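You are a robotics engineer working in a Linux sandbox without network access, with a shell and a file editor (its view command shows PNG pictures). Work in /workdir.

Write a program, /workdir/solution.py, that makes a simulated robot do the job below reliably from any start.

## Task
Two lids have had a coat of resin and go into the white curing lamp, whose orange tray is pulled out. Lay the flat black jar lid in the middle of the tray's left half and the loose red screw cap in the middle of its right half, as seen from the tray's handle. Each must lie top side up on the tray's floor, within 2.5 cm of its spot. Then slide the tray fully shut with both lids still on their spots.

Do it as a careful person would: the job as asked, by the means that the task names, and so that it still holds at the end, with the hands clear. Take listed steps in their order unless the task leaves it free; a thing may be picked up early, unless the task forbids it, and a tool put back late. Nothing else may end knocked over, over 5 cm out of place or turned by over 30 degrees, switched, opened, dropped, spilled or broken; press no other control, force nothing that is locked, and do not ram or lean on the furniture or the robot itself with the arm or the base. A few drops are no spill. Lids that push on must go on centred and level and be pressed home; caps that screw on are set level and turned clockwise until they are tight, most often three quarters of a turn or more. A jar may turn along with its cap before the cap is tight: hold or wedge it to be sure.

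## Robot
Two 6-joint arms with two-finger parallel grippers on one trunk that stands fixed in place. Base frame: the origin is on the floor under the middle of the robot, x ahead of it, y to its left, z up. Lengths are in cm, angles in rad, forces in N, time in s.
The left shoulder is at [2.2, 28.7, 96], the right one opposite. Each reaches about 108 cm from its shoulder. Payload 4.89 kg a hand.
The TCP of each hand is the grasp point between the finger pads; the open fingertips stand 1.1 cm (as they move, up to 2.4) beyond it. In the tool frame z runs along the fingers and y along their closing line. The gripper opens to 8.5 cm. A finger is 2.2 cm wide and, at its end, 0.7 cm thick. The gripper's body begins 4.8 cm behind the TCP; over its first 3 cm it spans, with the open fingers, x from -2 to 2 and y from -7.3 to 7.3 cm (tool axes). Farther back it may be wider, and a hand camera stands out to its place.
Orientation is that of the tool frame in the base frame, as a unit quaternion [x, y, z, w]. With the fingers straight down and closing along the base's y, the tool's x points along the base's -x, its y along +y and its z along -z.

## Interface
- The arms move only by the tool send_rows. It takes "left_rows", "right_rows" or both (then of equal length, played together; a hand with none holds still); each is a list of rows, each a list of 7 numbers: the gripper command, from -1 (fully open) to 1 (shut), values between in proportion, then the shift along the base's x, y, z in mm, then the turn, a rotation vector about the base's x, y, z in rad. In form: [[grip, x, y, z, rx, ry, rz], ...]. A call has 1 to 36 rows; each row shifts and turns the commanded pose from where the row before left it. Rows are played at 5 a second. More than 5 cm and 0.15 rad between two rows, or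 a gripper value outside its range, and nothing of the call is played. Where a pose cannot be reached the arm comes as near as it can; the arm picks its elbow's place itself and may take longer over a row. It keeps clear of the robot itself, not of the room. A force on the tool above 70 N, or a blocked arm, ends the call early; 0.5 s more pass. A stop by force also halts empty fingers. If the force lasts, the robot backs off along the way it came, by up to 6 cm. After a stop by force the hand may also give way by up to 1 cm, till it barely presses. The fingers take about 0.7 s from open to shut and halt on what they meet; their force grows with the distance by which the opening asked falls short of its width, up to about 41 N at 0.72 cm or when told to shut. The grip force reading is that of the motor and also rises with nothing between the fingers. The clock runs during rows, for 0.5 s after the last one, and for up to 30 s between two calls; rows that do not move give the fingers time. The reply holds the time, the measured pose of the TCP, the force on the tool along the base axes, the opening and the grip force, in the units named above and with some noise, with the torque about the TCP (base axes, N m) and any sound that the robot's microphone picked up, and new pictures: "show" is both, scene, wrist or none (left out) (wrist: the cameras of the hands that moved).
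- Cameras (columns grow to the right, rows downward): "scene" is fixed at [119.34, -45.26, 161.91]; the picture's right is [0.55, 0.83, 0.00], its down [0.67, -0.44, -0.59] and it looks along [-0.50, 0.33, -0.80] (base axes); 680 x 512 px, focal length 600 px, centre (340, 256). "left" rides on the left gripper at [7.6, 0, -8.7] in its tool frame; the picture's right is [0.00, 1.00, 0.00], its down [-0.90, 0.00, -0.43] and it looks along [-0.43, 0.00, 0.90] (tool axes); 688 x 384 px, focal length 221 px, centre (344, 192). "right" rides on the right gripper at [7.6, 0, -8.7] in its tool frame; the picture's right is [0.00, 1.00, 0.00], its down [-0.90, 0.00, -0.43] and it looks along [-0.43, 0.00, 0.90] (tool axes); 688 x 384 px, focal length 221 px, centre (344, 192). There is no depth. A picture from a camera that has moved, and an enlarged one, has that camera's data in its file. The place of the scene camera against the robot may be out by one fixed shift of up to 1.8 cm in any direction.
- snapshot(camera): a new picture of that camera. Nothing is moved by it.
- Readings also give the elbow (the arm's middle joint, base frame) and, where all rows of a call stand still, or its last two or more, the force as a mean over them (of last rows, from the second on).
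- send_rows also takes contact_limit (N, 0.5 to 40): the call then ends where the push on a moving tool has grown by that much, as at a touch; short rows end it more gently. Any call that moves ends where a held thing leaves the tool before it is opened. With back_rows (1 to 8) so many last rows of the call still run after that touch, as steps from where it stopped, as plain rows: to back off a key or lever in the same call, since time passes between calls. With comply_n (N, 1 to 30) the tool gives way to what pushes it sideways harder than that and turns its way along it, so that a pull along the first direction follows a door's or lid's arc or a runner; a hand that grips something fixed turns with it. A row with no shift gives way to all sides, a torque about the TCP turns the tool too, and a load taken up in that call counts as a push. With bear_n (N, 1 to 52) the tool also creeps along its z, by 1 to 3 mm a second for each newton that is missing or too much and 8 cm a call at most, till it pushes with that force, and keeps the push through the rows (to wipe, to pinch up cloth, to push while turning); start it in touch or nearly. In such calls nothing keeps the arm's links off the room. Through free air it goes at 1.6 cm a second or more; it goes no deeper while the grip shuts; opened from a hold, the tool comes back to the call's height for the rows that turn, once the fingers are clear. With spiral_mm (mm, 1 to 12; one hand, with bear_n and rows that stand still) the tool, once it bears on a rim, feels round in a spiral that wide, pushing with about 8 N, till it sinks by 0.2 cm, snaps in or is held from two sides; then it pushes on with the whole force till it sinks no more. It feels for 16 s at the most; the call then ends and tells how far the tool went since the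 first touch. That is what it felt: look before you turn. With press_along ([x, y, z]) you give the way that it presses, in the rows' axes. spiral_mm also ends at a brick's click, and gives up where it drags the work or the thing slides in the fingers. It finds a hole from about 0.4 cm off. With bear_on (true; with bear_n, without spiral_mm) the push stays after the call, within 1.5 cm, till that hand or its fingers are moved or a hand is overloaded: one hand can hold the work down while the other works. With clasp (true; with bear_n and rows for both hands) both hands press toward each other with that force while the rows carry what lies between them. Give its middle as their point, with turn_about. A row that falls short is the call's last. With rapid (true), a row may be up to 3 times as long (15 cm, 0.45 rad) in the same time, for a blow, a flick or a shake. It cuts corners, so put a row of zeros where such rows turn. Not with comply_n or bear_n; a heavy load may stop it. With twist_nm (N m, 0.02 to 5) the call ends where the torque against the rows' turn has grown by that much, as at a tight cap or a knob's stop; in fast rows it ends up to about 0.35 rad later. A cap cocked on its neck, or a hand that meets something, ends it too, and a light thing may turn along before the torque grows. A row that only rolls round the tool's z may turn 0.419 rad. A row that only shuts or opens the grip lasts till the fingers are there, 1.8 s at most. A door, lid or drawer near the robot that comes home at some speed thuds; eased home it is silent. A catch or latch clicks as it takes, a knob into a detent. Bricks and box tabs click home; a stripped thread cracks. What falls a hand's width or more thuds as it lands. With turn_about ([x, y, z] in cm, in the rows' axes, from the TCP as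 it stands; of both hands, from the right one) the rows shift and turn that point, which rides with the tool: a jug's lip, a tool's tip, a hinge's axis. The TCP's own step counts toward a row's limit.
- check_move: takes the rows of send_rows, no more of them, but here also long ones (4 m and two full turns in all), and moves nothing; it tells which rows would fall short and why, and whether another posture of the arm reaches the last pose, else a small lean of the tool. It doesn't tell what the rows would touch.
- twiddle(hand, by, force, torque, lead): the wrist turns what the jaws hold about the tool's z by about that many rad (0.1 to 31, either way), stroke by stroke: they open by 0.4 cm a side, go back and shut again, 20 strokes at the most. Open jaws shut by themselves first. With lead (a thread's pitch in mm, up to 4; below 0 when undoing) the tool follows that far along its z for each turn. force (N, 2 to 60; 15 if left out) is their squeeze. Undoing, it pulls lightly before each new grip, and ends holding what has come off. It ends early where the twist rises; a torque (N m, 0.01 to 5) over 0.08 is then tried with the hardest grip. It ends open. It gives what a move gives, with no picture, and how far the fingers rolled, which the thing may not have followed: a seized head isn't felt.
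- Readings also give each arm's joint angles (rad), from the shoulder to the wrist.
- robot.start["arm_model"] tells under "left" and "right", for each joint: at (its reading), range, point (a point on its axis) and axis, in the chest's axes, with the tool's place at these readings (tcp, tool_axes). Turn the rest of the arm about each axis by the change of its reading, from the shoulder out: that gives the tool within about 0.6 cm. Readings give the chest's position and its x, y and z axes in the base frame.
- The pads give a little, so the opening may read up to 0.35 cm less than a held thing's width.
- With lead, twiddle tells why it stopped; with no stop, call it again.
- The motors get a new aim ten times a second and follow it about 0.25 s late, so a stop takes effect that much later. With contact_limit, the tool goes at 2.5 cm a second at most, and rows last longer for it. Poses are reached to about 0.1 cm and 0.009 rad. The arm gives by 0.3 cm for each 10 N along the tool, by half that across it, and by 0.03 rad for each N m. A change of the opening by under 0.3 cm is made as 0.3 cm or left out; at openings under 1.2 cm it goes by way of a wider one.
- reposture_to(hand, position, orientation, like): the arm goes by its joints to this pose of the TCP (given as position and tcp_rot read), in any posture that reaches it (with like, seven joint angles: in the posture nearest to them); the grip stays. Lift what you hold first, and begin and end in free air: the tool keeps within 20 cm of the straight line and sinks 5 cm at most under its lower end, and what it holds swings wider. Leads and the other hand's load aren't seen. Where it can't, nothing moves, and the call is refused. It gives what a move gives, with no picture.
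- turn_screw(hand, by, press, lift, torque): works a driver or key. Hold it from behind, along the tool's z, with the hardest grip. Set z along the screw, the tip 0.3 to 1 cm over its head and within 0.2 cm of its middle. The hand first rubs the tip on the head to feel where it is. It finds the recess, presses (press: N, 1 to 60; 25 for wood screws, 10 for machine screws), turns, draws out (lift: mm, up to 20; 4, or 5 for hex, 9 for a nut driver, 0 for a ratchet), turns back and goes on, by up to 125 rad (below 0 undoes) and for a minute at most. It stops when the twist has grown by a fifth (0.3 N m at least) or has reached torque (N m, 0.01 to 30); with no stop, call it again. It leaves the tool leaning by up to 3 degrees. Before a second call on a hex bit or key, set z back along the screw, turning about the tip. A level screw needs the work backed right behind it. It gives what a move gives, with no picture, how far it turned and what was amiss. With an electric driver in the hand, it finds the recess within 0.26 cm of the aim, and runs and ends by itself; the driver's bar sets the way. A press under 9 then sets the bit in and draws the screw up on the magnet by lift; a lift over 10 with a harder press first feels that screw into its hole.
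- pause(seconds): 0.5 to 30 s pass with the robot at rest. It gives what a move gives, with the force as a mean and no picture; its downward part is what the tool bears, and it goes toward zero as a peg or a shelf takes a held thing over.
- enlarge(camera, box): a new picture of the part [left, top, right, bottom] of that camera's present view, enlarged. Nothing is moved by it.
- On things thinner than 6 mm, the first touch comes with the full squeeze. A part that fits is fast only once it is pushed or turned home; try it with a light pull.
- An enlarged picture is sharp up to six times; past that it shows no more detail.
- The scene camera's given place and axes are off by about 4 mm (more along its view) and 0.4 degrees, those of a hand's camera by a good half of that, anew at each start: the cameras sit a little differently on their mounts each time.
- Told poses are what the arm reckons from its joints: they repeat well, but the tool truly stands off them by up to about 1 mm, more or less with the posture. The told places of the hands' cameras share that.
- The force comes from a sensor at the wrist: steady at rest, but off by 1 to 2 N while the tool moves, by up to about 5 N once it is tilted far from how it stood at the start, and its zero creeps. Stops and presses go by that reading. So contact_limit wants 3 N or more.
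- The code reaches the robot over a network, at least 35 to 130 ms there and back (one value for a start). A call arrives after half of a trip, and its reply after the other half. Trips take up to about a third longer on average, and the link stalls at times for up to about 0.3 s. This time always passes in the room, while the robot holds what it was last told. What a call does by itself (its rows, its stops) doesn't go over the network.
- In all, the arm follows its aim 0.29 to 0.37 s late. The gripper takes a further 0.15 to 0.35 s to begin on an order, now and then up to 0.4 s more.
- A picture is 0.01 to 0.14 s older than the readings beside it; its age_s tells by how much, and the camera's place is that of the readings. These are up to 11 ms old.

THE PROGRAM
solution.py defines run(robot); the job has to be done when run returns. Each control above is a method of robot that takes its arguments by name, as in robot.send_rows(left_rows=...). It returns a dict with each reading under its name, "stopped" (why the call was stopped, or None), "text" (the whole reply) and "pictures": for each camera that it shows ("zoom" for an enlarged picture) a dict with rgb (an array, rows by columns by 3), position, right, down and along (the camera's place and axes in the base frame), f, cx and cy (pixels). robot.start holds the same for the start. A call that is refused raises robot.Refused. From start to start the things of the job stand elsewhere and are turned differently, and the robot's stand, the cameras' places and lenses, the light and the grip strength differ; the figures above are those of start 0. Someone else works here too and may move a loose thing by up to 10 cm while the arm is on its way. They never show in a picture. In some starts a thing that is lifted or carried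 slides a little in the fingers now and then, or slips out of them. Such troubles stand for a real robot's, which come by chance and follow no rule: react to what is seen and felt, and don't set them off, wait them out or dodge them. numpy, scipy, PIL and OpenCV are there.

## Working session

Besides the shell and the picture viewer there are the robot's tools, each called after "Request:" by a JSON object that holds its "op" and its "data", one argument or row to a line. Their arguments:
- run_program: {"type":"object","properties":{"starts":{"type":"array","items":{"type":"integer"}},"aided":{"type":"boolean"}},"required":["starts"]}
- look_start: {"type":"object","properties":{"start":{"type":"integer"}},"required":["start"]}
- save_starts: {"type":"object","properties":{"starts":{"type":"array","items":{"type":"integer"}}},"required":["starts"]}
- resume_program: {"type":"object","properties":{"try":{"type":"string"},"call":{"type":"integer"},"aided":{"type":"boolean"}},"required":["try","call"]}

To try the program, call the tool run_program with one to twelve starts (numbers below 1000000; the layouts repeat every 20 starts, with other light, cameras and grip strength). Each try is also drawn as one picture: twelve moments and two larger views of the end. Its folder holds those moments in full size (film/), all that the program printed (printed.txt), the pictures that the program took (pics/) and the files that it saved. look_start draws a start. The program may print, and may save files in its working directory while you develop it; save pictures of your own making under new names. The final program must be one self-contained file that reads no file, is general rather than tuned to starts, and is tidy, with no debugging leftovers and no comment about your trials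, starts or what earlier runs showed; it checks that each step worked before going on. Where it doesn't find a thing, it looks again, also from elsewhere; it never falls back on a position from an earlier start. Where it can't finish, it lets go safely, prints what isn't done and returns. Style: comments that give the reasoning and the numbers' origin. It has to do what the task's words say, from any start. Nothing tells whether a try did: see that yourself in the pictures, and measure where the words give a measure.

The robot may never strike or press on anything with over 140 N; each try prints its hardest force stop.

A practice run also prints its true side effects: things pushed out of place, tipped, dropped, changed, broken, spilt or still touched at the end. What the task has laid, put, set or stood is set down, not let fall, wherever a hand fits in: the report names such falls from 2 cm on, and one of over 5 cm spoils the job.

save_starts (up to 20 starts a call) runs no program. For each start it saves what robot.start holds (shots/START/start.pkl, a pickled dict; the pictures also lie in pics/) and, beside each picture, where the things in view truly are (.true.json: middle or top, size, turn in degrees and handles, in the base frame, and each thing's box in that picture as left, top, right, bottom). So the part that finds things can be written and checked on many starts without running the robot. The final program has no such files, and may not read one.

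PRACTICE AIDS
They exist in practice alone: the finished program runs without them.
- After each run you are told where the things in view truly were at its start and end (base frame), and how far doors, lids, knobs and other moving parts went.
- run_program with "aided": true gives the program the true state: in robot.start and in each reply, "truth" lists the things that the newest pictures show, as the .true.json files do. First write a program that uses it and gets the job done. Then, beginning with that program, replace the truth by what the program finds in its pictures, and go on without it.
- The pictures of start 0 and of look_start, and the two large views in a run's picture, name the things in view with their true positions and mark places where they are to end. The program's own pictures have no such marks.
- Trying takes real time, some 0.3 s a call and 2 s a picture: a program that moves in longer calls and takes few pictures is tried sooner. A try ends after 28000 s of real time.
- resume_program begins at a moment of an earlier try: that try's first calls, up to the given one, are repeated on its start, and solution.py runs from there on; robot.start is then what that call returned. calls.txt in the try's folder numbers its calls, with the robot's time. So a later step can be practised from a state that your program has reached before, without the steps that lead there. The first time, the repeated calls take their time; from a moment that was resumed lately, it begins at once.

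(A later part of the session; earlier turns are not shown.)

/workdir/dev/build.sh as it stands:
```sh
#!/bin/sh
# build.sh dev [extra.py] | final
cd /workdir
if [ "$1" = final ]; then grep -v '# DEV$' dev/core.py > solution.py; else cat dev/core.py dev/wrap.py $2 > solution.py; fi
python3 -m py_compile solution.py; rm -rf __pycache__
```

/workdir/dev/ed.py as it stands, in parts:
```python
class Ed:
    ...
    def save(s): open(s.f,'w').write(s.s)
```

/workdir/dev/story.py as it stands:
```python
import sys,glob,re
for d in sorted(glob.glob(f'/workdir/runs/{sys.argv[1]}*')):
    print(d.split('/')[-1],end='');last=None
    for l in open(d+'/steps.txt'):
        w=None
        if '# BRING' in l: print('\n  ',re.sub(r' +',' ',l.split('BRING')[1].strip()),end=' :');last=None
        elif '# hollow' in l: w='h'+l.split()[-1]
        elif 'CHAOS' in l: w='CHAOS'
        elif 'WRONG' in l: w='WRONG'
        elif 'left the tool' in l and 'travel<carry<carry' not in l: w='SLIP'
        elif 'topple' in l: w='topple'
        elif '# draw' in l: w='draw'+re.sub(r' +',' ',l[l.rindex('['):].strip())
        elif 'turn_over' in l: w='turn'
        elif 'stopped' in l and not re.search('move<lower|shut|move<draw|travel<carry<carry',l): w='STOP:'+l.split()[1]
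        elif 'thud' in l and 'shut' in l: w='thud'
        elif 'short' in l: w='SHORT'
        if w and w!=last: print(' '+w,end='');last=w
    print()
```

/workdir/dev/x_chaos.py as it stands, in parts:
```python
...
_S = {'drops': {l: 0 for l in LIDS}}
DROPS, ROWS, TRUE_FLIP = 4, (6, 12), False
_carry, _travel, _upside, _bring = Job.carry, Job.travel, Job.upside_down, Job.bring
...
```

Request:
{"op": "run_program", "data": {
  "starts": [111,112,113,114,115,116,117,118,119,124,125]
}}

```text
start 111: the program ran to its end; ended at 103 s after 58 calls; force stops 0; side effects: none; picture: runs/017_start111/film.png
truly, at the start (base frame, cm): jar lid middle [77.0, -10.0, 78.7], turned -90.0 degrees; curing lamp tray top [100.9, -17.0, 79.3], turned -90.0 degrees; resin canister cap middle [80.0, -24.0, 79.0], turned -90.0 degrees; curing lamp drawer middle [98.2, -17.0, 80.8], slid to 12.5 (shut 0.0, open 12.5); spray bottle middle [40.0, 13.0, 91.5], turned -70.0 degrees; sanding block middle [68.0, -30.0, 79.5], turned -10.0 degrees; wax tin middle [52.0, -2.0, 79.2], turned -90.0 degrees; resin coaster middle [68.0, -3.0, 78.4], turned -50.0 degrees; felt polishing pad middle [54.0, -14.0, 80.2], turned -90.0 degrees; cotton cloth middle [36.2, -24.2, 78.1], its own corners [[23.1, -12.5, 78.1], [24.3, -36.4, 78.1], [48.5, -35.4, 78.1], [47.3, -11.5, 78.1]], 100% lying open; resin coaster middle [67.0, -16.0, 78.4], turned -10.0 degrees; dosing cup middle [44.0, 30.0, 82.1], turned -90.0 degrees; coaster mould middle [86.0, 25.0, 79.1], turned -90.0 degrees
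truly, at the end (base frame, cm): jar lid middle [113.8, -13.1, 80.2], turned -90.0 degrees; curing lamp tray top [113.4, -17.0, 79.3], turned -90.0 degrees; resin canister cap middle [113.9, -21.0, 80.5], turned -90.0 degrees; curing lamp drawer middle [110.7, -17.0, 80.8], slid to -0.0 (shut 0.0, open 12.5); start key middle [111.0, -21.5, 87.5], slid to -0.0 (shut 0.0, open 0.2); spirit level middle [102.0, -2.0, 80.0], turned -2.0 degrees; resin coaster middle [67.0, -16.0, 78.4], turned -10.0 degrees; curing lamp middle [115.0, -17.0, 82.7], turned -90.0 degrees; sanding block middle [68.0, -30.0, 79.5], turned -10.0 degrees; resin coaster middle [68.0, -3.0, 78.4], turned -50.0 degrees; latex glove middle [56.9, 57.8, 84.6]; latex glove middle [56.0, 60.6, 85.3]; glove box middle [57.3, 56.9, 81.3], turned -84.0 degrees; dosing cup middle [44.0, 30.0, 82.1], turned -90.0 degrees; felt polishing pad middle [54.0, -14.0, 80.2], turned -90.0 degrees; spray bottle middle [40.0, 13.0, 91.5], turned -70.0 degrees
truly, parts that move: curing lamp drawer slides from 0 (shut) to 125 (open) mm: 125 at the start, -0 to 125 on the way, -0 at the end; start key slides from 0 (shut) to 2 (open) mm: -0 at the start, -0 to -0 on the way, -0 at the end
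Done: both lids lie on their spots and the tray is shut.

start 112: the program ran to its end; ended at 102 s after 58 calls; force stops 0; side effects: none; picture: runs/017_start112/film.png
truly, at the start (base frame, cm): jar lid middle [77.0, -10.0, 78.7], turned -90.0 degrees; curing lamp tray top [100.9, -17.0, 79.3], turned -90.0 degrees; resin canister cap middle [80.0, -24.0, 79.0], turned -90.0 degrees; curing lamp drawer middle [98.2, -17.0, 80.8], slid to 12.5 (shut 0.0, open 12.5); spray bottle trigger middle [38.7, 16.4, 100.5], turned to -0.0 degrees (shut 0.0, open 20.0); spray bottle middle [40.0, 13.0, 91.5], turned -70.0 degrees; sanding block middle [68.0, -30.0, 79.5], turned -10.0 degrees; wax tin middle [52.0, -2.0, 79.2], turned -90.0 degrees; felt polishing pad middle [54.0, -14.0, 80.2], turned -90.0 degrees; dosing cup middle [44.0, 30.0, 82.1], turned -90.0 degrees; cotton cloth middle [36.2, -24.2, 78.1], its own corners [[23.1, -12.5, 78.1], [24.3, -36.4, 78.1], [48.5, -35.4, 78.1], [47.3, -11.5, 78.1]], 100% lying open; resin coaster middle [68.0, -3.0, 78.4], turned -50.0 degrees; resin coaster middle [67.0, -16.0, 78.4], turned -10.0 degrees; stirring stick middle [32.0, -1.0, 78.1], turned -87.0 degrees; sponge middle [30.0, 28.0, 79.6]; stirring stick middle [28.5, -1.0, 78.1], turned -91.0 degrees
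truly, at the end (base frame, cm): jar lid middle [113.9, -13.0, 80.2], turned -90.0 degrees; resin canister cap middle [113.9, -20.8, 80.5], turned -90.0 degrees; curing lamp drawer middle [110.7, -17.0, 80.8], slid to -0.0 (shut 0.0, open 12.5); start key middle [111.0, -21.5, 87.5], slid to -0.0 (shut 0.0, open 0.2); spirit level middle [102.0, -2.0, 80.0], turned -2.0 degrees; resin coaster middle [67.0, -16.0, 78.4], turned -10.0 degrees; curing lamp middle [115.0, -17.0, 82.7], turned -90.0 degrees; sanding block middle [68.0, -30.0, 79.5], turned -10.0 degrees; resin coaster middle [68.0, -3.0, 78.4], turned -50.0 degrees; spray bottle trigger middle [38.7, 16.4, 100.5], turned to -0.0 degrees (shut 0.0, open 20.0); latex glove middle [56.9, 57.8, 84.6]; latex glove middle [55.9, 60.6, 85.3]; glove box middle [57.3, 56.9, 81.3], turned -84.0 degrees; dosing cup middle [44.0, 30.0, 82.1], turned -90.0 degrees; felt polishing pad middle [54.0, -14.0, 80.2], turned -90.0 degrees; spray bottle middle [40.0, 13.0, 91.5], turned -70.0 degrees
truly, parts that move: curing lamp drawer slides from 0 (shut) to 125 (open) mm: 125 at the start, -0 to 125 on the way, -0 at the end; spray bottle trigger turns from 0 (shut) to 20 (open) degrees: -0 at the start, -0 to -0 on the way, -0 at the end; start key slides from 0 (shut) to 2 (open) mm: -0 at the start, -0 to -0 on the way, -0 at the end
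Done: both lids lie on their spots and the tray is shut.

start 113: the program ran to its end; ended at 102 s after 58 calls; force stops 0; side effects: none; picture: runs/017_start113/film.png
truly, at the start (base frame, cm): jar lid middle [82.0, -10.0, 78.7], turned -90.0 degrees; curing lamp tray top [105.9, -17.0, 79.3], turned -90.0 degrees; resin canister cap middle [85.0, -24.0, 79.0], turned -90.0 degrees; curing lamp drawer middle [103.2, -17.0, 80.8], slid to 12.5 (shut 0.0, open 12.5); spray bottle trigger middle [43.7, 16.4, 100.5], turned to -0.0 degrees (shut 0.0, open 20.0); sanding block middle [73.0, -30.0, 79.5], turned -10.0 degrees; spray bottle middle [45.0, 13.0, 91.5], turned -70.0 degrees; dosing cup middle [49.0, 30.0, 82.1], turned -90.0 degrees; resin coaster middle [72.0, -16.0, 78.4], turned -10.0 degrees; wax tin middle [57.0, -2.0, 79.2], turned -90.0 degrees; felt polishing pad middle [59.0, -14.0, 80.2], turned -90.0 degrees; resin coaster middle [73.0, -3.0, 78.4], turned -50.0 degrees; sponge middle [35.0, 28.0, 79.6]; coaster mould middle [91.0, 25.0, 79.1], turned -90.0 degrees; cotton cloth middle [41.2, -24.2, 78.1], its own corners [[28.1, -12.5, 78.1], [29.3, -36.4, 78.1], [53.5, -35.4, 78.1], [52.3, -11.5, 78.1]], 100% lying open; stirring stick middle [37.0, -1.0, 78.1], turned -87.0 degrees
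truly, at the end (base frame, cm): jar lid middle [118.9, -13.1, 80.2], turned -90.0 degrees; resin canister cap middle [118.8, -20.9, 80.5], turned -79.0 degrees; curing lamp drawer middle [115.7, -17.0, 80.8], slid to -0.0 (shut 0.0, open 12.5); start key middle [116.0, -21.5, 87.5], slid to -0.0 (shut 0.0, open 0.2); spirit level middle [107.0, -2.0, 80.0], turned -2.0 degrees; resin coaster middle [72.0, -16.0, 78.4], turned -10.0 degrees; curing lamp middle [120.0, -17.0, 82.7], turned -90.0 degrees; sanding block middle [73.0, -30.0, 79.5], turned -10.0 degrees; resin coaster middle [73.0, -3.0, 78.4], turned -50.0 degrees; latex glove middle [61.9, 57.8, 84.6]; spray bottle trigger middle [43.7, 16.4, 100.5], turned to -0.0 degrees (shut 0.0, open 20.0); latex glove middle [61.0, 60.6, 85.3]; glove box middle [62.3, 56.9, 81.3], turned -84.0 degrees; dosing cup middle [49.0, 30.0, 82.1], turned -90.0 degrees; felt polishing pad middle [59.0, -14.0, 80.2], turned -90.0 degrees; spray bottle middle [45.0, 13.0, 91.5], turned -70.0 degrees
truly, parts that move: curing lamp drawer slides from 0 (shut) to 125 (open) mm: 125 at the start, -0 to 125 on the way, -0 at the end; spray bottle trigger turns from 0 (shut) to 20 (open) degrees: -0 at the start, -0 to -0 on the way, -0 at the end; start key slides from 0 (shut) to 2 (open) mm: -0 at the start, -0 to -0 on the way, -0 at the end
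Done: both lids lie on their spots and the tray is shut.

start 114: the program ran to its end; ended at 102 s after 58 calls; force stops 0; side effects: none; picture: runs/017_start114/film.png
truly, at the start (base frame, cm): jar lid middle [77.0, -5.0, 78.7], turned -90.0 degrees; curing lamp tray top [100.9, -12.0, 79.3], turned -90.0 degrees; resin canister cap middle [80.0, -19.0, 79.0], turned -90.0 degrees; curing lamp drawer middle [98.2, -12.0, 80.8], slid to 12.5 (shut 0.0, open 12.5); spray bottle middle [40.0, 18.0, 91.5], turned -70.0 degrees; dosing cup middle [44.0, 35.0, 82.1], turned -90.0 degrees; sanding block middle [68.0, -25.0, 79.5], turned -10.0 degrees; wax tin middle [52.0, 3.0, 79.2], turned -90.0 degrees; resin coaster middle [68.0, 2.0, 78.4], turned -50.0 degrees; felt polishing pad middle [54.0, -9.0, 80.2], turned -90.0 degrees; resin coaster middle [67.0, -11.0, 78.4], turned -10.0 degrees; coaster mould middle [86.0, 30.0, 79.1], turned -90.0 degrees
truly, at the end (base frame, cm): jar lid middle [113.9, -8.1, 80.2], turned -90.0 degrees; resin canister cap middle [113.9, -15.9, 80.5], turned -90.0 degrees; curing lamp drawer middle [110.7, -12.0, 80.8], slid to -0.0 (shut 0.0, open 12.5); start key middle [111.0, -16.5, 87.5], slid to -0.0 (shut 0.0, open 0.2); spirit level middle [102.0, 3.0, 80.0], turned -2.0 degrees; resin coaster middle [67.0, -11.0, 78.4], turned -10.0 degrees; curing lamp middle [115.0, -12.0, 82.7], turned -90.0 degrees; sanding block middle [68.0, -25.0, 79.5], turned -10.0 degrees; resin coaster middle [68.0, 2.0, 78.4], turned -50.0 degrees; dosing cup middle [44.0, 35.0, 82.1], turned -90.0 degrees; latex glove middle [56.9, 62.8, 84.6]; latex glove middle [56.0, 65.6, 85.3]; glove box middle [57.3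, 61.9, 81.3], turned -84.0 degrees; spray bottle middle [40.0, 18.0, 91.5], turned -70.0 degrees; felt polishing pad middle [54.0, -9.0, 80.2], turned -90.0 degrees; wax tin middle [52.0, 3.0, 79.2], turned -90.0 degrees
truly, parts that move: curing lamp drawer slides from 0 (shut) to 125 (open) mm: 125 at the start, -0 to 125 on the way, -0 at the end; start key slides from 0 (shut) to 2 (open) mm: -0 at the start, -0 to -0 on the way, -0 at the end
Done: both lids lie on their spots and the tray is shut.

start 115: the program ran to its end; ended at 99 s after 58 calls; force stops 0; side effects: none; picture: runs/017_start115/film.png
truly, at the start (base frame, cm): jar lid middle [77.0, -5.0, 78.7], turned -90.0 degrees; curing lamp tray top [100.9, -12.0, 79.3], turned -90.0 degrees; resin canister cap middle [80.0, -19.0, 79.0], turned -90.0 degrees; curing lamp drawer middle [98.2, -12.0, 80.8], slid to 12.5 (shut 0.0, open 12.5); spray bottle middle [40.0, 18.0, 91.5], turned -70.0 degrees; wax tin middle [52.0, 3.0, 79.2], turned -90.0 degrees; dosing cup middle [44.0, 35.0, 82.1], turned -90.0 degrees; resin coaster middle [68.0, 2.0, 78.4], turned -50.0 degrees; felt polishing pad middle [54.0, -9.0, 80.2], turned -90.0 degrees; stirring stick middle [32.0, 4.0, 78.1], turned -87.0 degrees; sanding block middle [68.0, -25.0, 79.5], turned -10.0 degrees; cotton cloth middle [36.2, -19.2, 78.1], its own corners [[23.1, -7.5, 78.1], [24.3, -31.4, 78.1], [48.5, -30.4, 78.1], [47.3, -6.5, 78.1]], 100% lying open; sponge middle [30.0, 33.0, 79.6]; stirring stick middle [28.5, 4.0, 78.1], turned -91.0 degrees; resin coaster middle [67.0, -11.0, 78.4], turned -10.0 degrees; stirring stick middle [25.0, 4.0, 78.1], turned -95.0 degrees
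truly, at the end (base frame, cm): jar lid middle [113.9, -8.0, 80.2], turned -90.0 degrees; resin canister cap middle [113.9, -15.8, 80.5], turned -90.0 degrees; curing lamp drawer middle [110.7, -12.0, 80.8], slid to -0.0 (shut 0.0, open 12.5); start key middle [111.0, -16.5, 87.5], slid to -0.0 (shut 0.0, open 0.2); spirit level middle [102.0, 3.0, 80.0], turned -2.0 degrees; spray bottle trigger middle [38.7, 21.4, 100.5], turned to -0.0 degrees (shut 0.0, open 20.0); resin coaster middle [67.0, -11.0, 78.4], turned -10.0 degrees; curing lamp middle [115.0, -12.0, 82.7], turned -90.0 degrees; sanding block middle [68.0, -25.0, 79.5], turned -10.0 degrees; resin coaster middle [68.0, 2.0, 78.4], turned -50.0 degrees; dosing cup middle [44.0, 35.0, 82.1], turned -90.0 degrees; latex glove middle [56.9, 62.8, 84.6]; latex glove middle [55.9, 65.6, 85.3]; spray bottle middle [40.0, 18.0, 91.5], turned -70.0 degrees; glove box middle [57.3, 61.9, 81.3], turned -84.0 degrees; felt polishing pad middle [54.0, -9.0, 80.2], turned -90.0 degrees
truly, parts that move: curing lamp drawer slides from 0 (shut) to 125 (open) mm: 125 at the start, -0 to 125 on the way, -0 at the end; start key slides from 0 (shut) to 2 (open) mm: -0 at the start, -0 to -0 on the way, -0 at the end; spray bottle trigger turns from 0 (shut) to 20 (open) degrees: -0 at the start, -0 to -0 on the way, -0 at the end
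Done: both lids lie on their spots and the tray is shut.

start 116: the program ran to its end; ended at 102 s after 58 calls; force stops 0; side effects: none; picture: runs/017_start116/film.png
truly, at the start (base frame, cm): jar lid middle [77.0, -5.0, 78.7], turned -90.0 degrees; curing lamp tray top [100.9, -12.0, 79.3], turned -90.0 degrees; resin canister cap middle [80.0, -19.0, 79.0], turned -90.0 degrees; curing lamp drawer middle [98.2, -12.0, 80.8], slid to 12.5 (shut 0.0, open 12.5); spray bottle middle [40.0, 18.0, 91.5], turned -70.0 degrees; sanding block middle [68.0, -25.0, 79.5], turned -10.0 degrees; dosing cup middle [44.0, 35.0, 82.1], turned -90.0 degrees; wax tin middle [52.0, 3.0, 79.2], turned -90.0 degrees; felt polishing pad middle [54.0, -9.0, 80.2], turned -90.0 degrees; resin coaster middle [67.0, -11.0, 78.4], turned -10.0 degrees; cotton cloth middle [36.2, -19.2, 78.1], its own corners [[23.1, -7.5, 78.1], [24.3, -31.4, 78.1], [48.5, -30.4, 78.1], [47.3, -6.5, 78.1]], 100% lying open; resin coaster middle [68.0, 2.0, 78.4], turned -50.0 degrees; sponge middle [30.0, 33.0, 79.6]; stirring stick middle [32.0, 4.0, 78.1], turned -87.0 degrees; stirring stick middle [28.5, 4.0, 78.1], turned -91.0 degrees; stirring stick middle [25.0, 4.0, 78.1], turned -95.0 degrees
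truly, at the end (base frame, cm): jar lid middle [113.9, -8.1, 80.2], turned -90.0 degrees; resin canister cap middle [113.9, -15.9, 80.5], turned -90.0 degrees; curing lamp drawer middle [110.7, -12.0, 80.8], slid to -0.0 (shut 0.0, open 12.5); start key middle [111.0, -16.5, 87.5], slid to -0.0 (shut 0.0, open 0.2); spray bottle trigger middle [38.8, 21.4, 100.5], turned to -0.0 degrees (shut 0.0, open 20.0); spirit level middle [102.0, 3.0, 80.0], turned -2.0 degrees; resin coaster middle [67.0, -11.0, 78.4], turned -10.0 degrees; curing lamp middle [115.0, -12.0, 82.7], turned -90.0 degrees; sanding block middle [68.0, -25.0, 79.5], turned -10.0 degrees; resin coaster middle [68.0, 2.0, 78.4], turned -50.0 degrees; dosing cup middle [44.0, 35.0, 82.1], turned -90.0 degrees; latex glove middle [56.9, 62.8, 84.6]; latex glove middle [56.0, 65.6, 85.3]; spray bottle middle [40.0, 18.0, 91.5], turned -70.0 degrees; glove box middle [57.3, 61.9, 81.3], turned -84.0 degrees; felt polishing pad middle [54.0, -9.0, 80.2], turned -90.0 degrees
truly, parts that move: curing lamp drawer slides from 0 (shut) to 125 (open) mm: 125 at the start, -0 to 125 on the way, -0 at the end; start key slides from 0 (shut) to 2 (open) mm: -0 at the start, -0 to -0 on the way, -0 at the end; spray bottle trigger turns from 0 (shut) to 20 (open) degrees: -0 at the start, -0 to -0 on the way, -0 at the end
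Done: both lids lie on their spots and the tray is shut.

start 117: the program ran to its end; ended at 102 s after 58 calls; force stops 0; side effects: none; picture: runs/017_start117/film.png
truly, at the start (base frame, cm): jar lid middle [77.0, -10.0, 78.7], turned -90.0 degrees; curing lamp tray top [100.9, -17.0, 79.3], turned -90.0 degrees; resin canister cap middle [80.0, -24.0, 79.0], turned -90.0 degrees; curing lamp drawer middle [98.2, -17.0, 80.8], slid to 12.5 (shut 0.0, open 12.5); sanding block middle [68.0, -30.0, 79.5], turned -10.0 degrees; wax tin middle [52.0, -2.0, 79.2], turned -90.0 degrees; resin coaster middle [68.0, -3.0, 78.4], turned -50.0 degrees; dosing cup middle [44.0, 30.0, 82.1], turned -90.0 degrees; resin coaster middle [67.0, -16.0, 78.4], turned -10.0 degrees; coaster mould middle [86.0, 25.0, 79.1], turned -90.0 degrees; felt polishing pad middle [54.0, -14.0, 80.2], turned -90.0 degrees; cotton cloth middle [36.2, -24.2, 78.1], its own corners [[23.1, -12.5, 78.1], [24.3, -36.4, 78.1], [48.5, -35.4, 78.1], [47.3, -11.5, 78.1]], 100% lying open
truly, at the end (base frame, cm): jar lid middle [113.8, -12.9, 80.2], turned -83.0 degrees; resin canister cap middle [113.9, -20.7, 80.5], turned -81.0 degrees; curing lamp drawer middle [110.7, -17.0, 80.8], slid to -0.0 (shut 0.0, open 12.5); start key middle [111.0, -21.5, 87.5], slid to -0.0 (shut 0.0, open 0.2); spirit level middle [102.0, -2.0, 80.0], turned -2.0 degrees; resin coaster middle [67.0, -16.0, 78.4], turned -10.0 degrees; curing lamp middle [115.0, -17.0, 82.7], turned -90.0 degrees; sanding block middle [68.0, -30.0, 79.5], turned -10.0 degrees; resin coaster middle [68.0, -3.0, 78.4], turned -50.0 degrees; latex glove middle [56.9, 57.8, 84.6]; latex glove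 middle [56.0, 60.6, 85.3]; glove box middle [57.3, 56.9, 81.3], turned -84.0 degrees; dosing cup middle [44.0, 30.0, 82.1], turned -90.0 degrees; felt polishing pad middle [54.0, -14.0, 80.2], turned -90.0 degrees; wax tin middle [52.0, -2.0, 79.2], turned -90.0 degrees
truly, parts that move: curing lamp drawer slides from 0 (shut) to 125 (open) mm: 125 at the start, -0 to 125 on the way, -0 at the end; start key slides from 0 (shut) to 2 (open) mm: -0 at the start, -0 to -0 on the way, -0 at the end
Done: both lids lie on their spots and the tray is shut.

start 118: the program ran to its end; ended at 100 s after 58 calls; force stops 0; side effects: none; picture: runs/017_start118/film.png
truly, at the start (base frame, cm): jar lid middle [77.0, -5.0, 78.7], turned -90.0 degrees; curing lamp tray top [100.9, -12.0, 79.3], turned -90.0 degrees; resin canister cap middle [80.0, -19.0, 79.0], turned -90.0 degrees; curing lamp drawer middle [98.2, -12.0, 80.8], slid to 12.5 (shut 0.0, open 12.5); spray bottle trigger middle [38.7, 21.4, 100.5], turned to -0.0 degrees (shut 0.0, open 20.0); spray bottle middle [40.0, 18.0, 91.5], turned -70.0 degrees; wax tin middle [52.0, 3.0, 79.2], turned -90.0 degrees; sanding block middle [68.0, -25.0, 79.5], turned -10.0 degrees; resin coaster middle [68.0, 2.0, 78.4], turned -50.0 degrees; felt polishing pad middle [54.0, -9.0, 80.2], turned -90.0 degrees; dosing cup middle [44.0, 35.0, 82.1], turned -90.0 degrees; stirring stick middle [32.0, 4.0, 78.1], turned -87.0 degrees; resin coaster middle [67.0, -11.0, 78.4], turned -10.0 degrees; stirring stick middle [28.5, 4.0, 78.1], turned -91.0 degrees; sponge middle [30.0, 33.0, 79.6]; stirring stick middle [25.0, 4.0, 78.1], turned -95.0 degrees
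truly, at the end (base frame, cm): jar lid middle [113.9, -8.1, 80.2], turned -90.0 degrees; curing lamp tray top [113.4, -12.0, 79.3], turned -90.0 degrees; resin canister cap middle [113.9, -15.9, 80.5], turned -90.0 degrees; curing lamp drawer middle [110.7, -12.0, 80.8], slid to -0.0 (shut 0.0, open 12.5); start key middle [111.0, -16.5, 87.5], slid to -0.0 (shut 0.0, open 0.2); spirit level middle [102.0, 3.0, 80.0], turned -2.0 degrees; spray bottle trigger middle [38.7, 21.4, 100.5], turned to -0.0 degrees (shut 0.0, open 20.0); resin coaster middle [67.0, -11.0, 78.4], turned -10.0 degrees; curing lamp middle [115.0, -12.0, 82.7], turned -90.0 degrees; sanding block middle [68.0, -25.0, 79.5], turned -10.0 degrees; resin coaster middle [68.0, 2.0, 78.4], turned -50.0 degrees; dosing cup middle [44.0, 35.0, 82.1], turned -90.0 degrees; latex glove middle [56.9, 62.8, 84.6]; latex glove middle [55.9, 65.6, 85.3]; glove box middle [57.3, 61.9, 81.3], turned -84.0 degrees; spray bottle middle [40.0, 18.0, 91.5], turned -70.0 degrees
truly, parts that move: curing lamp drawer slides from 0 (shut) to 125 (open) mm: 125 at the start, -0 to 125 on the way, -0 at the end; spray bottle trigger turns from 0 (shut) to 20 (open) degrees: -0 at the start, -0 to -0 on the way, -0 at the end; start key slides from 0 (shut) to 2 (open) mm: -0 at the start, -0 to -0 on the way, -0 at the end
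Done: both lids lie on their spots and the tray is shut.

start 119: the program ran to its end; ended at 100 s after 58 calls; force stops 0; side effects: none; picture: runs/017_start119/film.png
truly, at the start (base frame, cm): jar lid middle [77.0, -5.0, 78.7], turned -90.0 degrees; curing lamp tray top [100.9, -12.0, 79.3], turned -90.0 degrees; resin canister cap middle [80.0, -19.0, 79.0], turned -90.0 degrees; curing lamp drawer middle [98.2, -12.0, 80.8], slid to 12.5 (shut 0.0, open 12.5); spray bottle middle [40.0, 18.0, 91.5], turned -70.0 degrees; resin coaster middle [68.0, 2.0, 78.4], turned -50.0 degrees; wax tin middle [52.0, 3.0, 79.2], turned -90.0 degrees; sanding block middle [68.0, -25.0, 79.5], turned -10.0 degrees; dosing cup middle [44.0, 35.0, 82.1], turned -90.0 degrees; coaster mould middle [86.0, 30.0, 79.1], turned -90.0 degrees; felt polishing pad middle [54.0, -9.0, 80.2], turned -90.0 degrees; resin coaster middle [67.0, -11.0, 78.4], turned -10.0 degrees; stirring stick middle [32.0, 4.0, 78.1], turned -87.0 degrees; sponge middle [30.0, 33.0, 79.6]; coaster mould middle [99.0, 29.0, 79.1], turned -90.0 degrees; cotton cloth middle [36.2, -19.2, 78.1], its own corners [[23.1, -7.5, 78.1], [24.3, -31.4, 78.1], [48.5, -30.4, 78.1], [47.3, -6.5, 78.1]], 100% lying open
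truly, at the end (base frame, cm): jar lid middle [114.0, -8.0, 80.2], turned -90.0 degrees; resin canister cap middle [113.8, -15.9, 80.5], turned -89.0 degrees; curing lamp drawer middle [110.7, -12.0, 80.8], slid to -0.0 (shut 0.0, open 12.5); start key middle [111.0, -16.5, 87.5], slid to -0.0 (shut 0.0, open 0.2); spirit level middle [102.0, 3.0, 80.0], turned -2.0 degrees; resin coaster middle [67.0, -11.0, 78.4], turned -10.0 degrees; curing lamp middle [115.0, -12.0, 82.7], turned -90.0 degrees; sanding block middle [68.0, -25.0, 79.5], turned -10.0 degrees; resin coaster middle [68.0, 2.0, 78.4], turned -50.0 degrees; latex glove middle [56.9, 62.8, 84.6]; latex glove middle [55.9, 65.6, 85.3]; glove box middle [57.3, 61.9, 81.3], turned -84.0 degrees; felt polishing pad middle [54.0, -9.0, 80.2], turned -90.0 degrees; spray bottle middle [40.0, 18.0, 91.5], turned -70.0 degrees; coaster mould middle [86.0, 30.0, 79.1], turned -90.0 degrees; wax tin middle [52.0, 3.0, 79.2], turned -90.0 degrees
truly, parts that move: curing lamp drawer slides from 0 (shut) to 125 (open) mm: 125 at the start, -0 to 125 on the way, -0 at the end; start key slides from 0 (shut) to 2 (open) mm: -0 at the start, -0 to -0 on the way, -0 at the end
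Done: both lids lie on their spots and the tray is shut.

start 124: the program ran to its end; ended at 104 s after 58 calls; force stops 0; side effects: none; picture: runs/017_start124/film.png
truly, at the start (base frame, cm): jar lid middle [82.0, -10.0, 78.7], turned -90.0 degrees; curing lamp tray top [105.9, -17.0, 79.3], turned -90.0 degrees; resin canister cap middle [85.0, -24.0, 79.0], turned -90.0 degrees; curing lamp drawer middle [103.2, -17.0, 80.8], slid to 12.5 (shut 0.0, open 12.5); spray bottle trigger middle [43.7, 16.4, 100.5], turned to -0.0 degrees (shut 0.0, open 20.0); spray bottle middle [45.0, 13.0, 91.5], turned -70.0 degrees; cotton cloth middle [41.2, -24.2, 78.1], its own corners [[28.1, -12.5, 78.1], [29.3, -36.4, 78.1], [53.5, -35.4, 78.1], [52.3, -11.5, 78.1]], 100% lying open; dosing cup middle [49.0, 30.0, 82.1], turned -90.0 degrees; felt polishing pad middle [59.0, -14.0, 80.2], turned -90.0 degrees; coaster mould middle [91.0, 25.0, 79.1], turned -90.0 degrees; sanding block middle [73.0, -30.0, 79.5], turned -10.0 degrees; resin coaster middle [73.0, -3.0, 78.4], turned -50.0 degrees; wax tin middle [57.0, -2.0, 79.2], turned -90.0 degrees; resin coaster middle [72.0, -16.0, 78.4], turned -10.0 degrees; coaster mould middle [104.0, 24.0, 79.1], turned -90.0 degrees; sponge middle [35.0, 28.0, 79.6]
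truly, at the end (base frame, cm): jar lid middle [118.8, -13.1, 80.2], turned -84.0 degrees; resin canister cap middle [118.8, -20.8, 80.5], turned -86.0 degrees; curing lamp drawer middle [115.7, -17.0, 80.8], slid to -0.0 (shut 0.0, open 12.5); start key middle [116.0, -21.5, 87.5], slid to -0.0 (shut 0.0, open 0.2); spirit level middle [107.0, -2.0, 80.0], turned -2.0 degrees; resin coaster middle [72.0, -16.0, 78.4], turned -10.0 degrees; sanding block middle [73.0, -30.0, 79.5], turned -10.0 degrees; curing lamp middle [120.0, -17.0, 82.7], turned -90.0 degrees; resin coaster middle [73.0, -3.0, 78.4], turned -50.0 degrees; latex glove middle [61.9, 57.8, 84.6]; latex glove middle [60.9, 60.6, 85.3]; glove box middle [62.3, 56.9, 81.3], turned -84.0 degrees; spray bottle trigger middle [43.7, 16.4, 100.5], turned to -0.0 degrees (shut 0.0, open 20.0); felt polishing pad middle [59.0, -14.0, 80.2], turned -90.0 degrees; dosing cup middle [49.0, 30.0, 82.1], turned -90.0 degrees; coaster mould middle [91.0, 25.0, 79.1], turned -90.0 degrees
truly, parts that move: curing lamp drawer slides from 0 (shut) to 125 (open) mm: 125 at the start, -0 to 125 on the way, -0 at the end; spray bottle trigger turns from 0 (shut) to 20 (open) degrees: -0 at the start, -0 to -0 on the way, -0 at the end; start key slides from 0 (shut) to 2 (open) mm: -0 at the start, -0 to -0 on the way, -0 at the end
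Done: both lids lie on their spots and the tray is shut.

start 125: the program ran to its end; ended at 98 s after 58 calls; force stops 0; side effects: none; picture: runs/017_start125/film.png
truly, at the start (base frame, cm): jar lid middle [77.0, -10.0, 78.7], turned -90.0 degrees; curing lamp tray top [100.9, -17.0, 79.3], turned -90.0 degrees; resin canister cap middle [80.0, -24.0, 79.0], turned -90.0 degrees; curing lamp drawer middle [98.2, -17.0, 80.8], slid to 12.5 (shut 0.0, open 12.5); spray bottle middle [40.0, 13.0, 91.5], turned -70.0 degrees; sanding block middle [68.0, -30.0, 79.5], turned -10.0 degrees; wax tin middle [52.0, -2.0, 79.2], turned -90.0 degrees; resin coaster middle [68.0, -3.0, 78.4], turned -50.0 degrees; felt polishing pad middle [54.0, -14.0, 80.2], turned -90.0 degrees; dosing cup middle [44.0, 30.0, 82.1], turned -90.0 degrees; resin coaster middle [67.0, -16.0, 78.4], turned -10.0 degrees; stirring stick middle [32.0, -1.0, 78.1], turned -87.0 degrees; cotton cloth middle [36.2, -24.2, 78.1], its own corners [[23.1, -12.5, 78.1], [24.3, -36.4, 78.1], [48.5, -35.4, 78.1], [47.3, -11.5, 78.1]], 100% lying open; stirring stick middle [28.5, -1.0, 78.1], turned -91.0 degrees; stirring stick middle [25.0, -1.0, 78.1], turned -95.0 degrees; coaster mould middle [86.0, 25.0, 79.1], turned -90.0 degrees
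truly, at the end (base frame, cm): jar lid middle [113.9, -13.0, 80.2], turned -90.0 degrees; resin canister cap middle [113.9, -20.8, 80.5], turned -90.0 degrees; curing lamp drawer middle [110.7, -17.0, 80.8], slid to -0.0 (shut 0.0, open 12.5); start key middle [111.0, -21.5, 87.5], slid to -0.0 (shut 0.0, open 0.2); spirit level middle [102.0, -2.0, 80.0], turned -2.0 degrees; resin coaster middle [67.0, -16.0, 78.4], turned -10.0 degrees; curing lamp middle [115.0, -17.0, 82.7], turned -90.0 degrees; sanding block middle [68.0, -30.0, 79.5], turned -10.0 degrees; resin coaster middle [68.0, -3.0, 78.4], turned -50.0 degrees; latex glove middle [56.9, 57.8, 84.6]; latex glove middle [55.9, 60.6, 85.3]; glove box middle [57.3, 56.9, 81.3], turned -84.0 degrees; dosing cup middle [44.0, 30.0, 82.1], turned -90.0 degrees; felt polishing pad middle [54.0, -14.0, 80.2], turned -90.0 degrees; spray bottle middle [40.0, 13.0, 91.5], turned -70.0 degrees; wax tin middle [52.0, -2.0, 79.2], turned -90.0 degrees
truly, parts that move: curing lamp drawer slides from 0 (shut) to 125 (open) mm: 125 at the start, -0 to 125 on the way, -0 at the end; start key slides from 0 (shut) to 2 (open) mm: -0 at the start, -0 to -0 on the way, -0 at the end
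Done: both lids lie on their spots and the tray is shut.
```

```bash
cd /workdir; cat > dev/lastlook.py <<'EOF'
import sys,glob
from PIL import Image, ImageDraw
tiles=[]
for p in sys.argv[1:]:
  for d in sorted(glob.glob(f'/workdir/runs/{p}*')):
    z=sorted(glob.glob(d+'/pics/*_zoom.png'))
    n=z[-2].split('/')[-1][:3]
    r=[f for f in sorted(glob.glob(d+'/pics/*_right.png')) if f.split('/')[-1][:3]<n][-1]
    im=Image.open(r).convert('RGB').crop((174,60,514,320))
    ImageDraw.Draw(im).text((4,4),d.split('_')[-1],fill='yellow'); tiles.append(im)
W,H=tiles[0].size;c=4
M=Image.new('RGB',(W*c,H*((len(tiles)+c-1)//c)))
for i,t in enumerate(tiles): M.paste(t,(i%c*W,i//c*H))
M.save('/workdir/dev/last.png')
EOF
python3 dev/lastlook.py 016 017
```

```text
(no output)
```

View /workdir/dev/last.png

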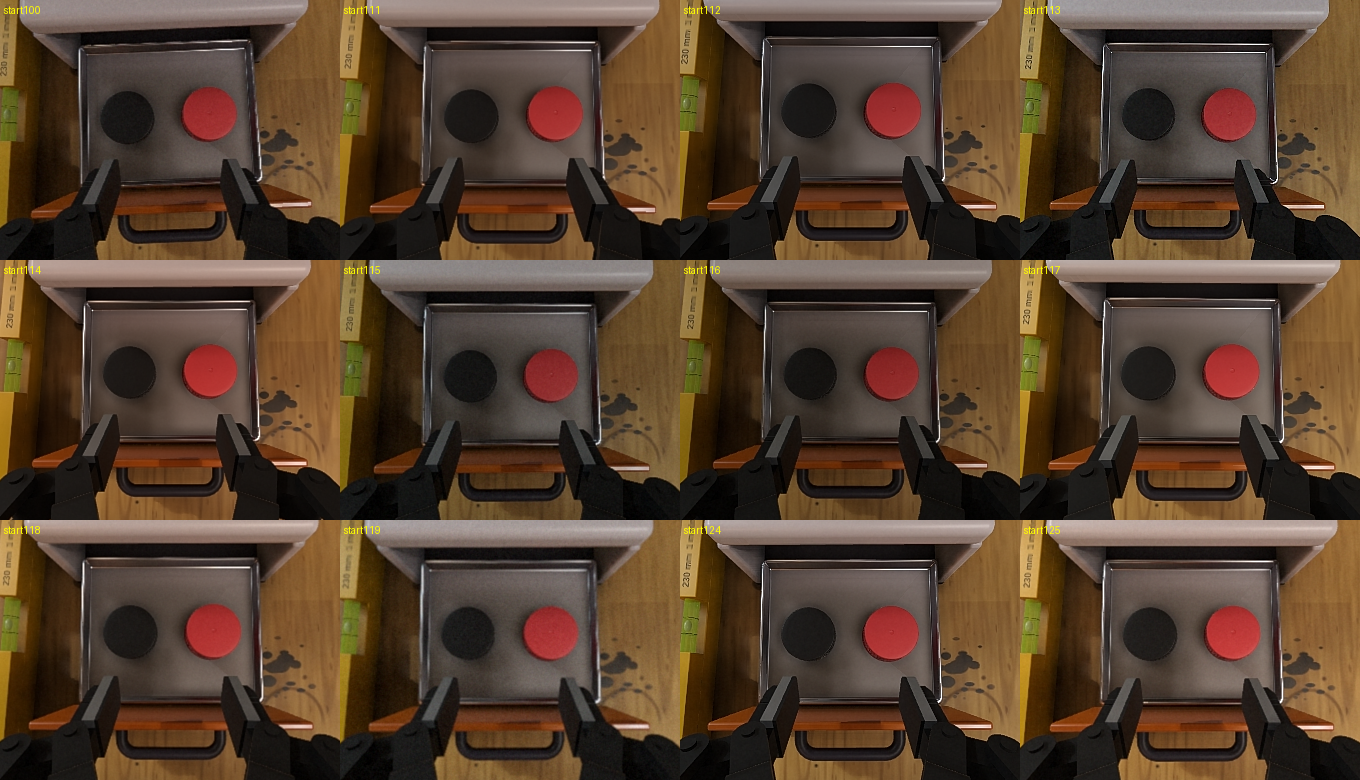

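```bash
cd /workdir; dev/build.sh dev dev/x_chaos.py; sed -i 's/DROPS, ROWS, TRUE_FLIP = 4/DROPS, ROWS, TRUE_FLIP = 3/' solution.py
```

```text
(no output)
```

Request:
{"op": "run_program", "data": {
  "starts": [73,75],
  "aided": true
}}

```text
start 73: the program ran to its end; ended at 716 s after 399 calls; force stops 0; side effects: none; picture: runs/018_start73/film.png
truly, at the start (base frame, cm): jar lid middle [82.0, -10.0, 78.7], turned -90.0 degrees; curing lamp tray top [105.9, -17.0, 79.3], turned -90.0 degrees; resin canister cap middle [85.0, -24.0, 79.0], turned -90.0 degrees; curing lamp drawer middle [103.2, -17.0, 80.8], slid to 12.5 (shut 0.0, open 12.5); spray bottle middle [45.0, 13.0, 91.5], turned -70.0 degrees; cotton cloth middle [41.2, -24.2, 78.1], its own corners [[28.1, -12.5, 78.1], [29.3, -36.4, 78.1], [53.5, -35.4, 78.1], [52.3, -11.5, 78.1]], 100% lying open; wax tin middle [57.0, -2.0, 79.2], turned -90.0 degrees; felt polishing pad middle [59.0, -14.0, 80.2], turned -90.0 degrees; sanding block middle [73.0, -30.0, 79.5], turned -10.0 degrees; dosing cup middle [49.0, 30.0, 82.1], turned -90.0 degrees; stirring stick middle [37.0, -1.0, 78.1], turned -87.0 degrees; resin coaster middle [73.0, -3.0, 78.4], turned -50.0 degrees; resin coaster middle [72.0, -16.0, 78.4], turned -10.0 degrees; stirring stick middle [33.5, -1.0, 78.1], turned -91.0 degrees
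truly, at the end (base frame, cm): jar lid middle [118.9, -13.0, 80.2], turned 37.0 degrees; resin canister cap middle [118.8, -20.8, 80.5], turned -80.0 degrees; curing lamp drawer middle [115.7, -17.0, 80.8], slid to -0.0 (shut 0.0, open 12.5); start key middle [116.0, -21.5, 87.5], slid to -0.0 (shut 0.0, open 0.2); spirit level middle [107.0, -2.0, 80.0], turned -2.0 degrees; resin coaster middle [72.0, -16.0, 78.4], turned -10.0 degrees; curing lamp middle [120.0, -17.0, 82.7], turned -90.0 degrees; sanding block middle [72.9, -30.0, 79.5], turned -10.0 degrees; resin coaster middle [73.0, -3.0, 78.4], turned -50.0 degrees; latex glove middle [61.9, 57.8, 84.6]; latex glove middle [60.9, 60.6, 85.3]; dosing cup middle [49.0, 30.0, 82.1], turned -90.0 degrees; glove box middle [62.3, 56.9, 81.3], turned -84.0 degrees; felt polishing pad middle [59.0, -14.0, 80.2], turned -90.0 degrees; spray bottle middle [45.0, 13.0, 91.5], turned -70.0 degrees; wax tin middle [57.0, -2.0, 79.2], turned -90.0 degrees
truly, parts that move: curing lamp drawer slides from 0 (shut) to 125 (open) mm: 125 at the start, -0 to 125 on the way, -0 at the end; start key slides from 0 (shut) to 2 (open) mm: -0 at the start, -0 to -0 on the way, -0 at the end
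Done: both lids lie on their spots and the tray is shut.

start 75: the program ran to its end; ended at 503 s after 301 calls; force stops 0; side effects: none; picture: runs/018_start75/film.png
truly, at the start (base frame, cm): jar lid middle [77.0, -5.0, 78.7], turned -90.0 degrees; curing lamp tray top [100.9, -12.0, 79.3], turned -90.0 degrees; resin canister cap middle [80.0, -19.0, 79.0], turned -90.0 degrees; curing lamp drawer middle [98.2, -12.0, 80.8], slid to 12.5 (shut 0.0, open 12.5); spray bottle middle [40.0, 18.0, 91.5], turned -70.0 degrees; resin coaster middle [68.0, 2.0, 78.4], turned -50.0 degrees; wax tin middle [52.0, 3.0, 79.2], turned -90.0 degrees; felt polishing pad middle [54.0, -9.0, 80.2], turned -90.0 degrees; sanding block middle [68.0, -25.0, 79.5], turned -10.0 degrees; cotton cloth middle [36.2, -19.2, 78.1], its own corners [[23.1, -7.5, 78.1], [24.3, -31.4, 78.1], [48.5, -30.4, 78.1], [47.3, -6.5, 78.1]], 100% lying open; resin coaster middle [67.0, -11.0, 78.4], turned -10.0 degrees; dosing cup middle [44.0, 35.0, 82.1], turned -90.0 degrees; coaster mould middle [86.0, 30.0, 79.1], turned -90.0 degrees; stirring stick middle [32.0, 4.0, 78.1], turned -87.0 degrees; stirring stick middle [28.5, 4.0, 78.1], turned -91.0 degrees
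truly, at the end (base frame, cm): jar lid middle [114.0, -8.1, 80.2], turned 108.0 degrees; resin canister cap middle [113.7, -15.9, 80.5], turned -18.0 degrees; curing lamp drawer middle [110.7, -12.0, 80.8], slid to -0.0 (shut 0.0, open 12.5); start key middle [111.0, -16.5, 87.5], slid to -0.0 (shut 0.0, open 0.2); spirit level middle [102.1, 3.0, 80.0], turned -2.0 degrees; resin coaster middle [67.0, -11.0, 78.4], turned -10.0 degrees; curing lamp middle [115.0, -12.0, 82.7], turned -90.0 degrees; sanding block middle [68.0, -25.0, 79.5], turned -10.0 degrees; resin coaster middle [68.0, 2.0, 78.4], turned -50.0 degrees; latex glove middle [56.9, 62.8, 84.6]; dosing cup middle [44.0, 35.0, 82.1], turned -90.0 degrees; latex glove middle [56.0, 65.6, 85.3]; glove box middle [57.3, 61.9, 81.3], turned -84.0 degrees; felt polishing pad middle [54.0, -9.0, 80.2], turned -90.0 degrees; coaster mould middle [86.0, 30.0, 79.1], turned -90.0 degrees; wax tin middle [52.0, 3.0, 79.2], turned -90.0 degrees
truly, parts that move: curing lamp drawer slides from 0 (shut) to 125 (open) mm: 125 at the start, -0 to 125 on the way, -0 at the end; start key slides from 0 (shut) to 2 (open) mm: -0 at the start, -0 to -0 on the way, -0 at the end
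Done: both lids lie on their spots and the tray is shut.
```

```bash
cd /workdir; python3 dev/story.py 018; dev/build.sh final; cmp solution.py dev/final_v1.py && echo restored
```

```text
018_start73
   bla [-16.8 7.1 0.7] 0 12.50 : h0.02 CHAOS
   bla [-4.3 4. 0.7] 180 12.50 : h0.63 draw[-4.8 -0.01 0. ]
   bla [-8.7 4.2 0.7] 180 12.50 : h0.63 turn
   bla [-17.1 8. 0.7] 0 12.50 : h0.05 CHAOS
   bla [5.7 4.2 2.2] 0 12.50 : h0.08
   bla [-16.9 8.2 0.7] 0 12.44 : h0.01 CHAOS
   bla [7. 4.7 2.2] 180 12.44 : h0.75 draw[ 0.02 -3.55 0. ]
   bla [7. 2.9 2.2] 180 12.42 : h0.45 turn
   bla [-17. 8.1 0.7] 0 12.42 : h0.03
   red [-14. -7. 1.] 0 12.42 : h0.03 CHAOS h0.02
   red [-17.9 -9.3 1. ] 180 12.42 : h0.44 turn h0.02
   red [-13. -0. 1.] 0 12.42 : h0.03 CHAOS h0.04
   red [-8.8 -2.7 1. ] 180 12.42 : h0.38 turn h0.04
   red [-13.1 -0.1 1. ] 0 12.42 : h0.03 CHAOS h0.02
   red [ 6.8 -2.9 2.5] 180 12.42 : h0.64 turn h0.03
   red [-13. -0.3 1. ] 0 12.42 : h0.03 h-0.09
018_start75
   bla [-16.9 6.8 0.8] 0 12.50 : h0.03 CHAOS
   bla [-5.6 0.9 0.8] 0 12.50 : h0.02 draw[-4.8 0.04 0. ]
   bla [-9.6 1.1 0.8] 0 12.50 : h0.05 CHAOS
   bla [-8.3 6.6 0.8] 180 12.50 : h0.66 turn
   bla [-16.9 7.8 0.8] 0 12.50 : h0.04 CHAOS
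   bla [-2.9 9.9 0.8] 180 12.50 : h0.49 STOP:move<pick<carry
   bla [-3. 9.8 0.8] 180 12.50 : h0.58 draw[-4.53 0.93 0. ]
   bla [-7.4 10.7 0.8] 180 12.50 : h0.72 turn
   bla [-16.9 7.9 0.8] 0 12.50 : h0.05 h0.03
   red [-13.9 -7. 1.1] 0 12.50 : h0.03 CHAOS h0.02
   red [-6. -9.1 1.1] 180 12.50 : h0.47 turn h0.02
   red [-13. 0.1 1.1] 0 12.50 : h0.03 CHAOS h0.03
   red [ 4.3 -2.9 2.6] 0 12.50 : h0.03 h0.02 h-0.09
restored
```

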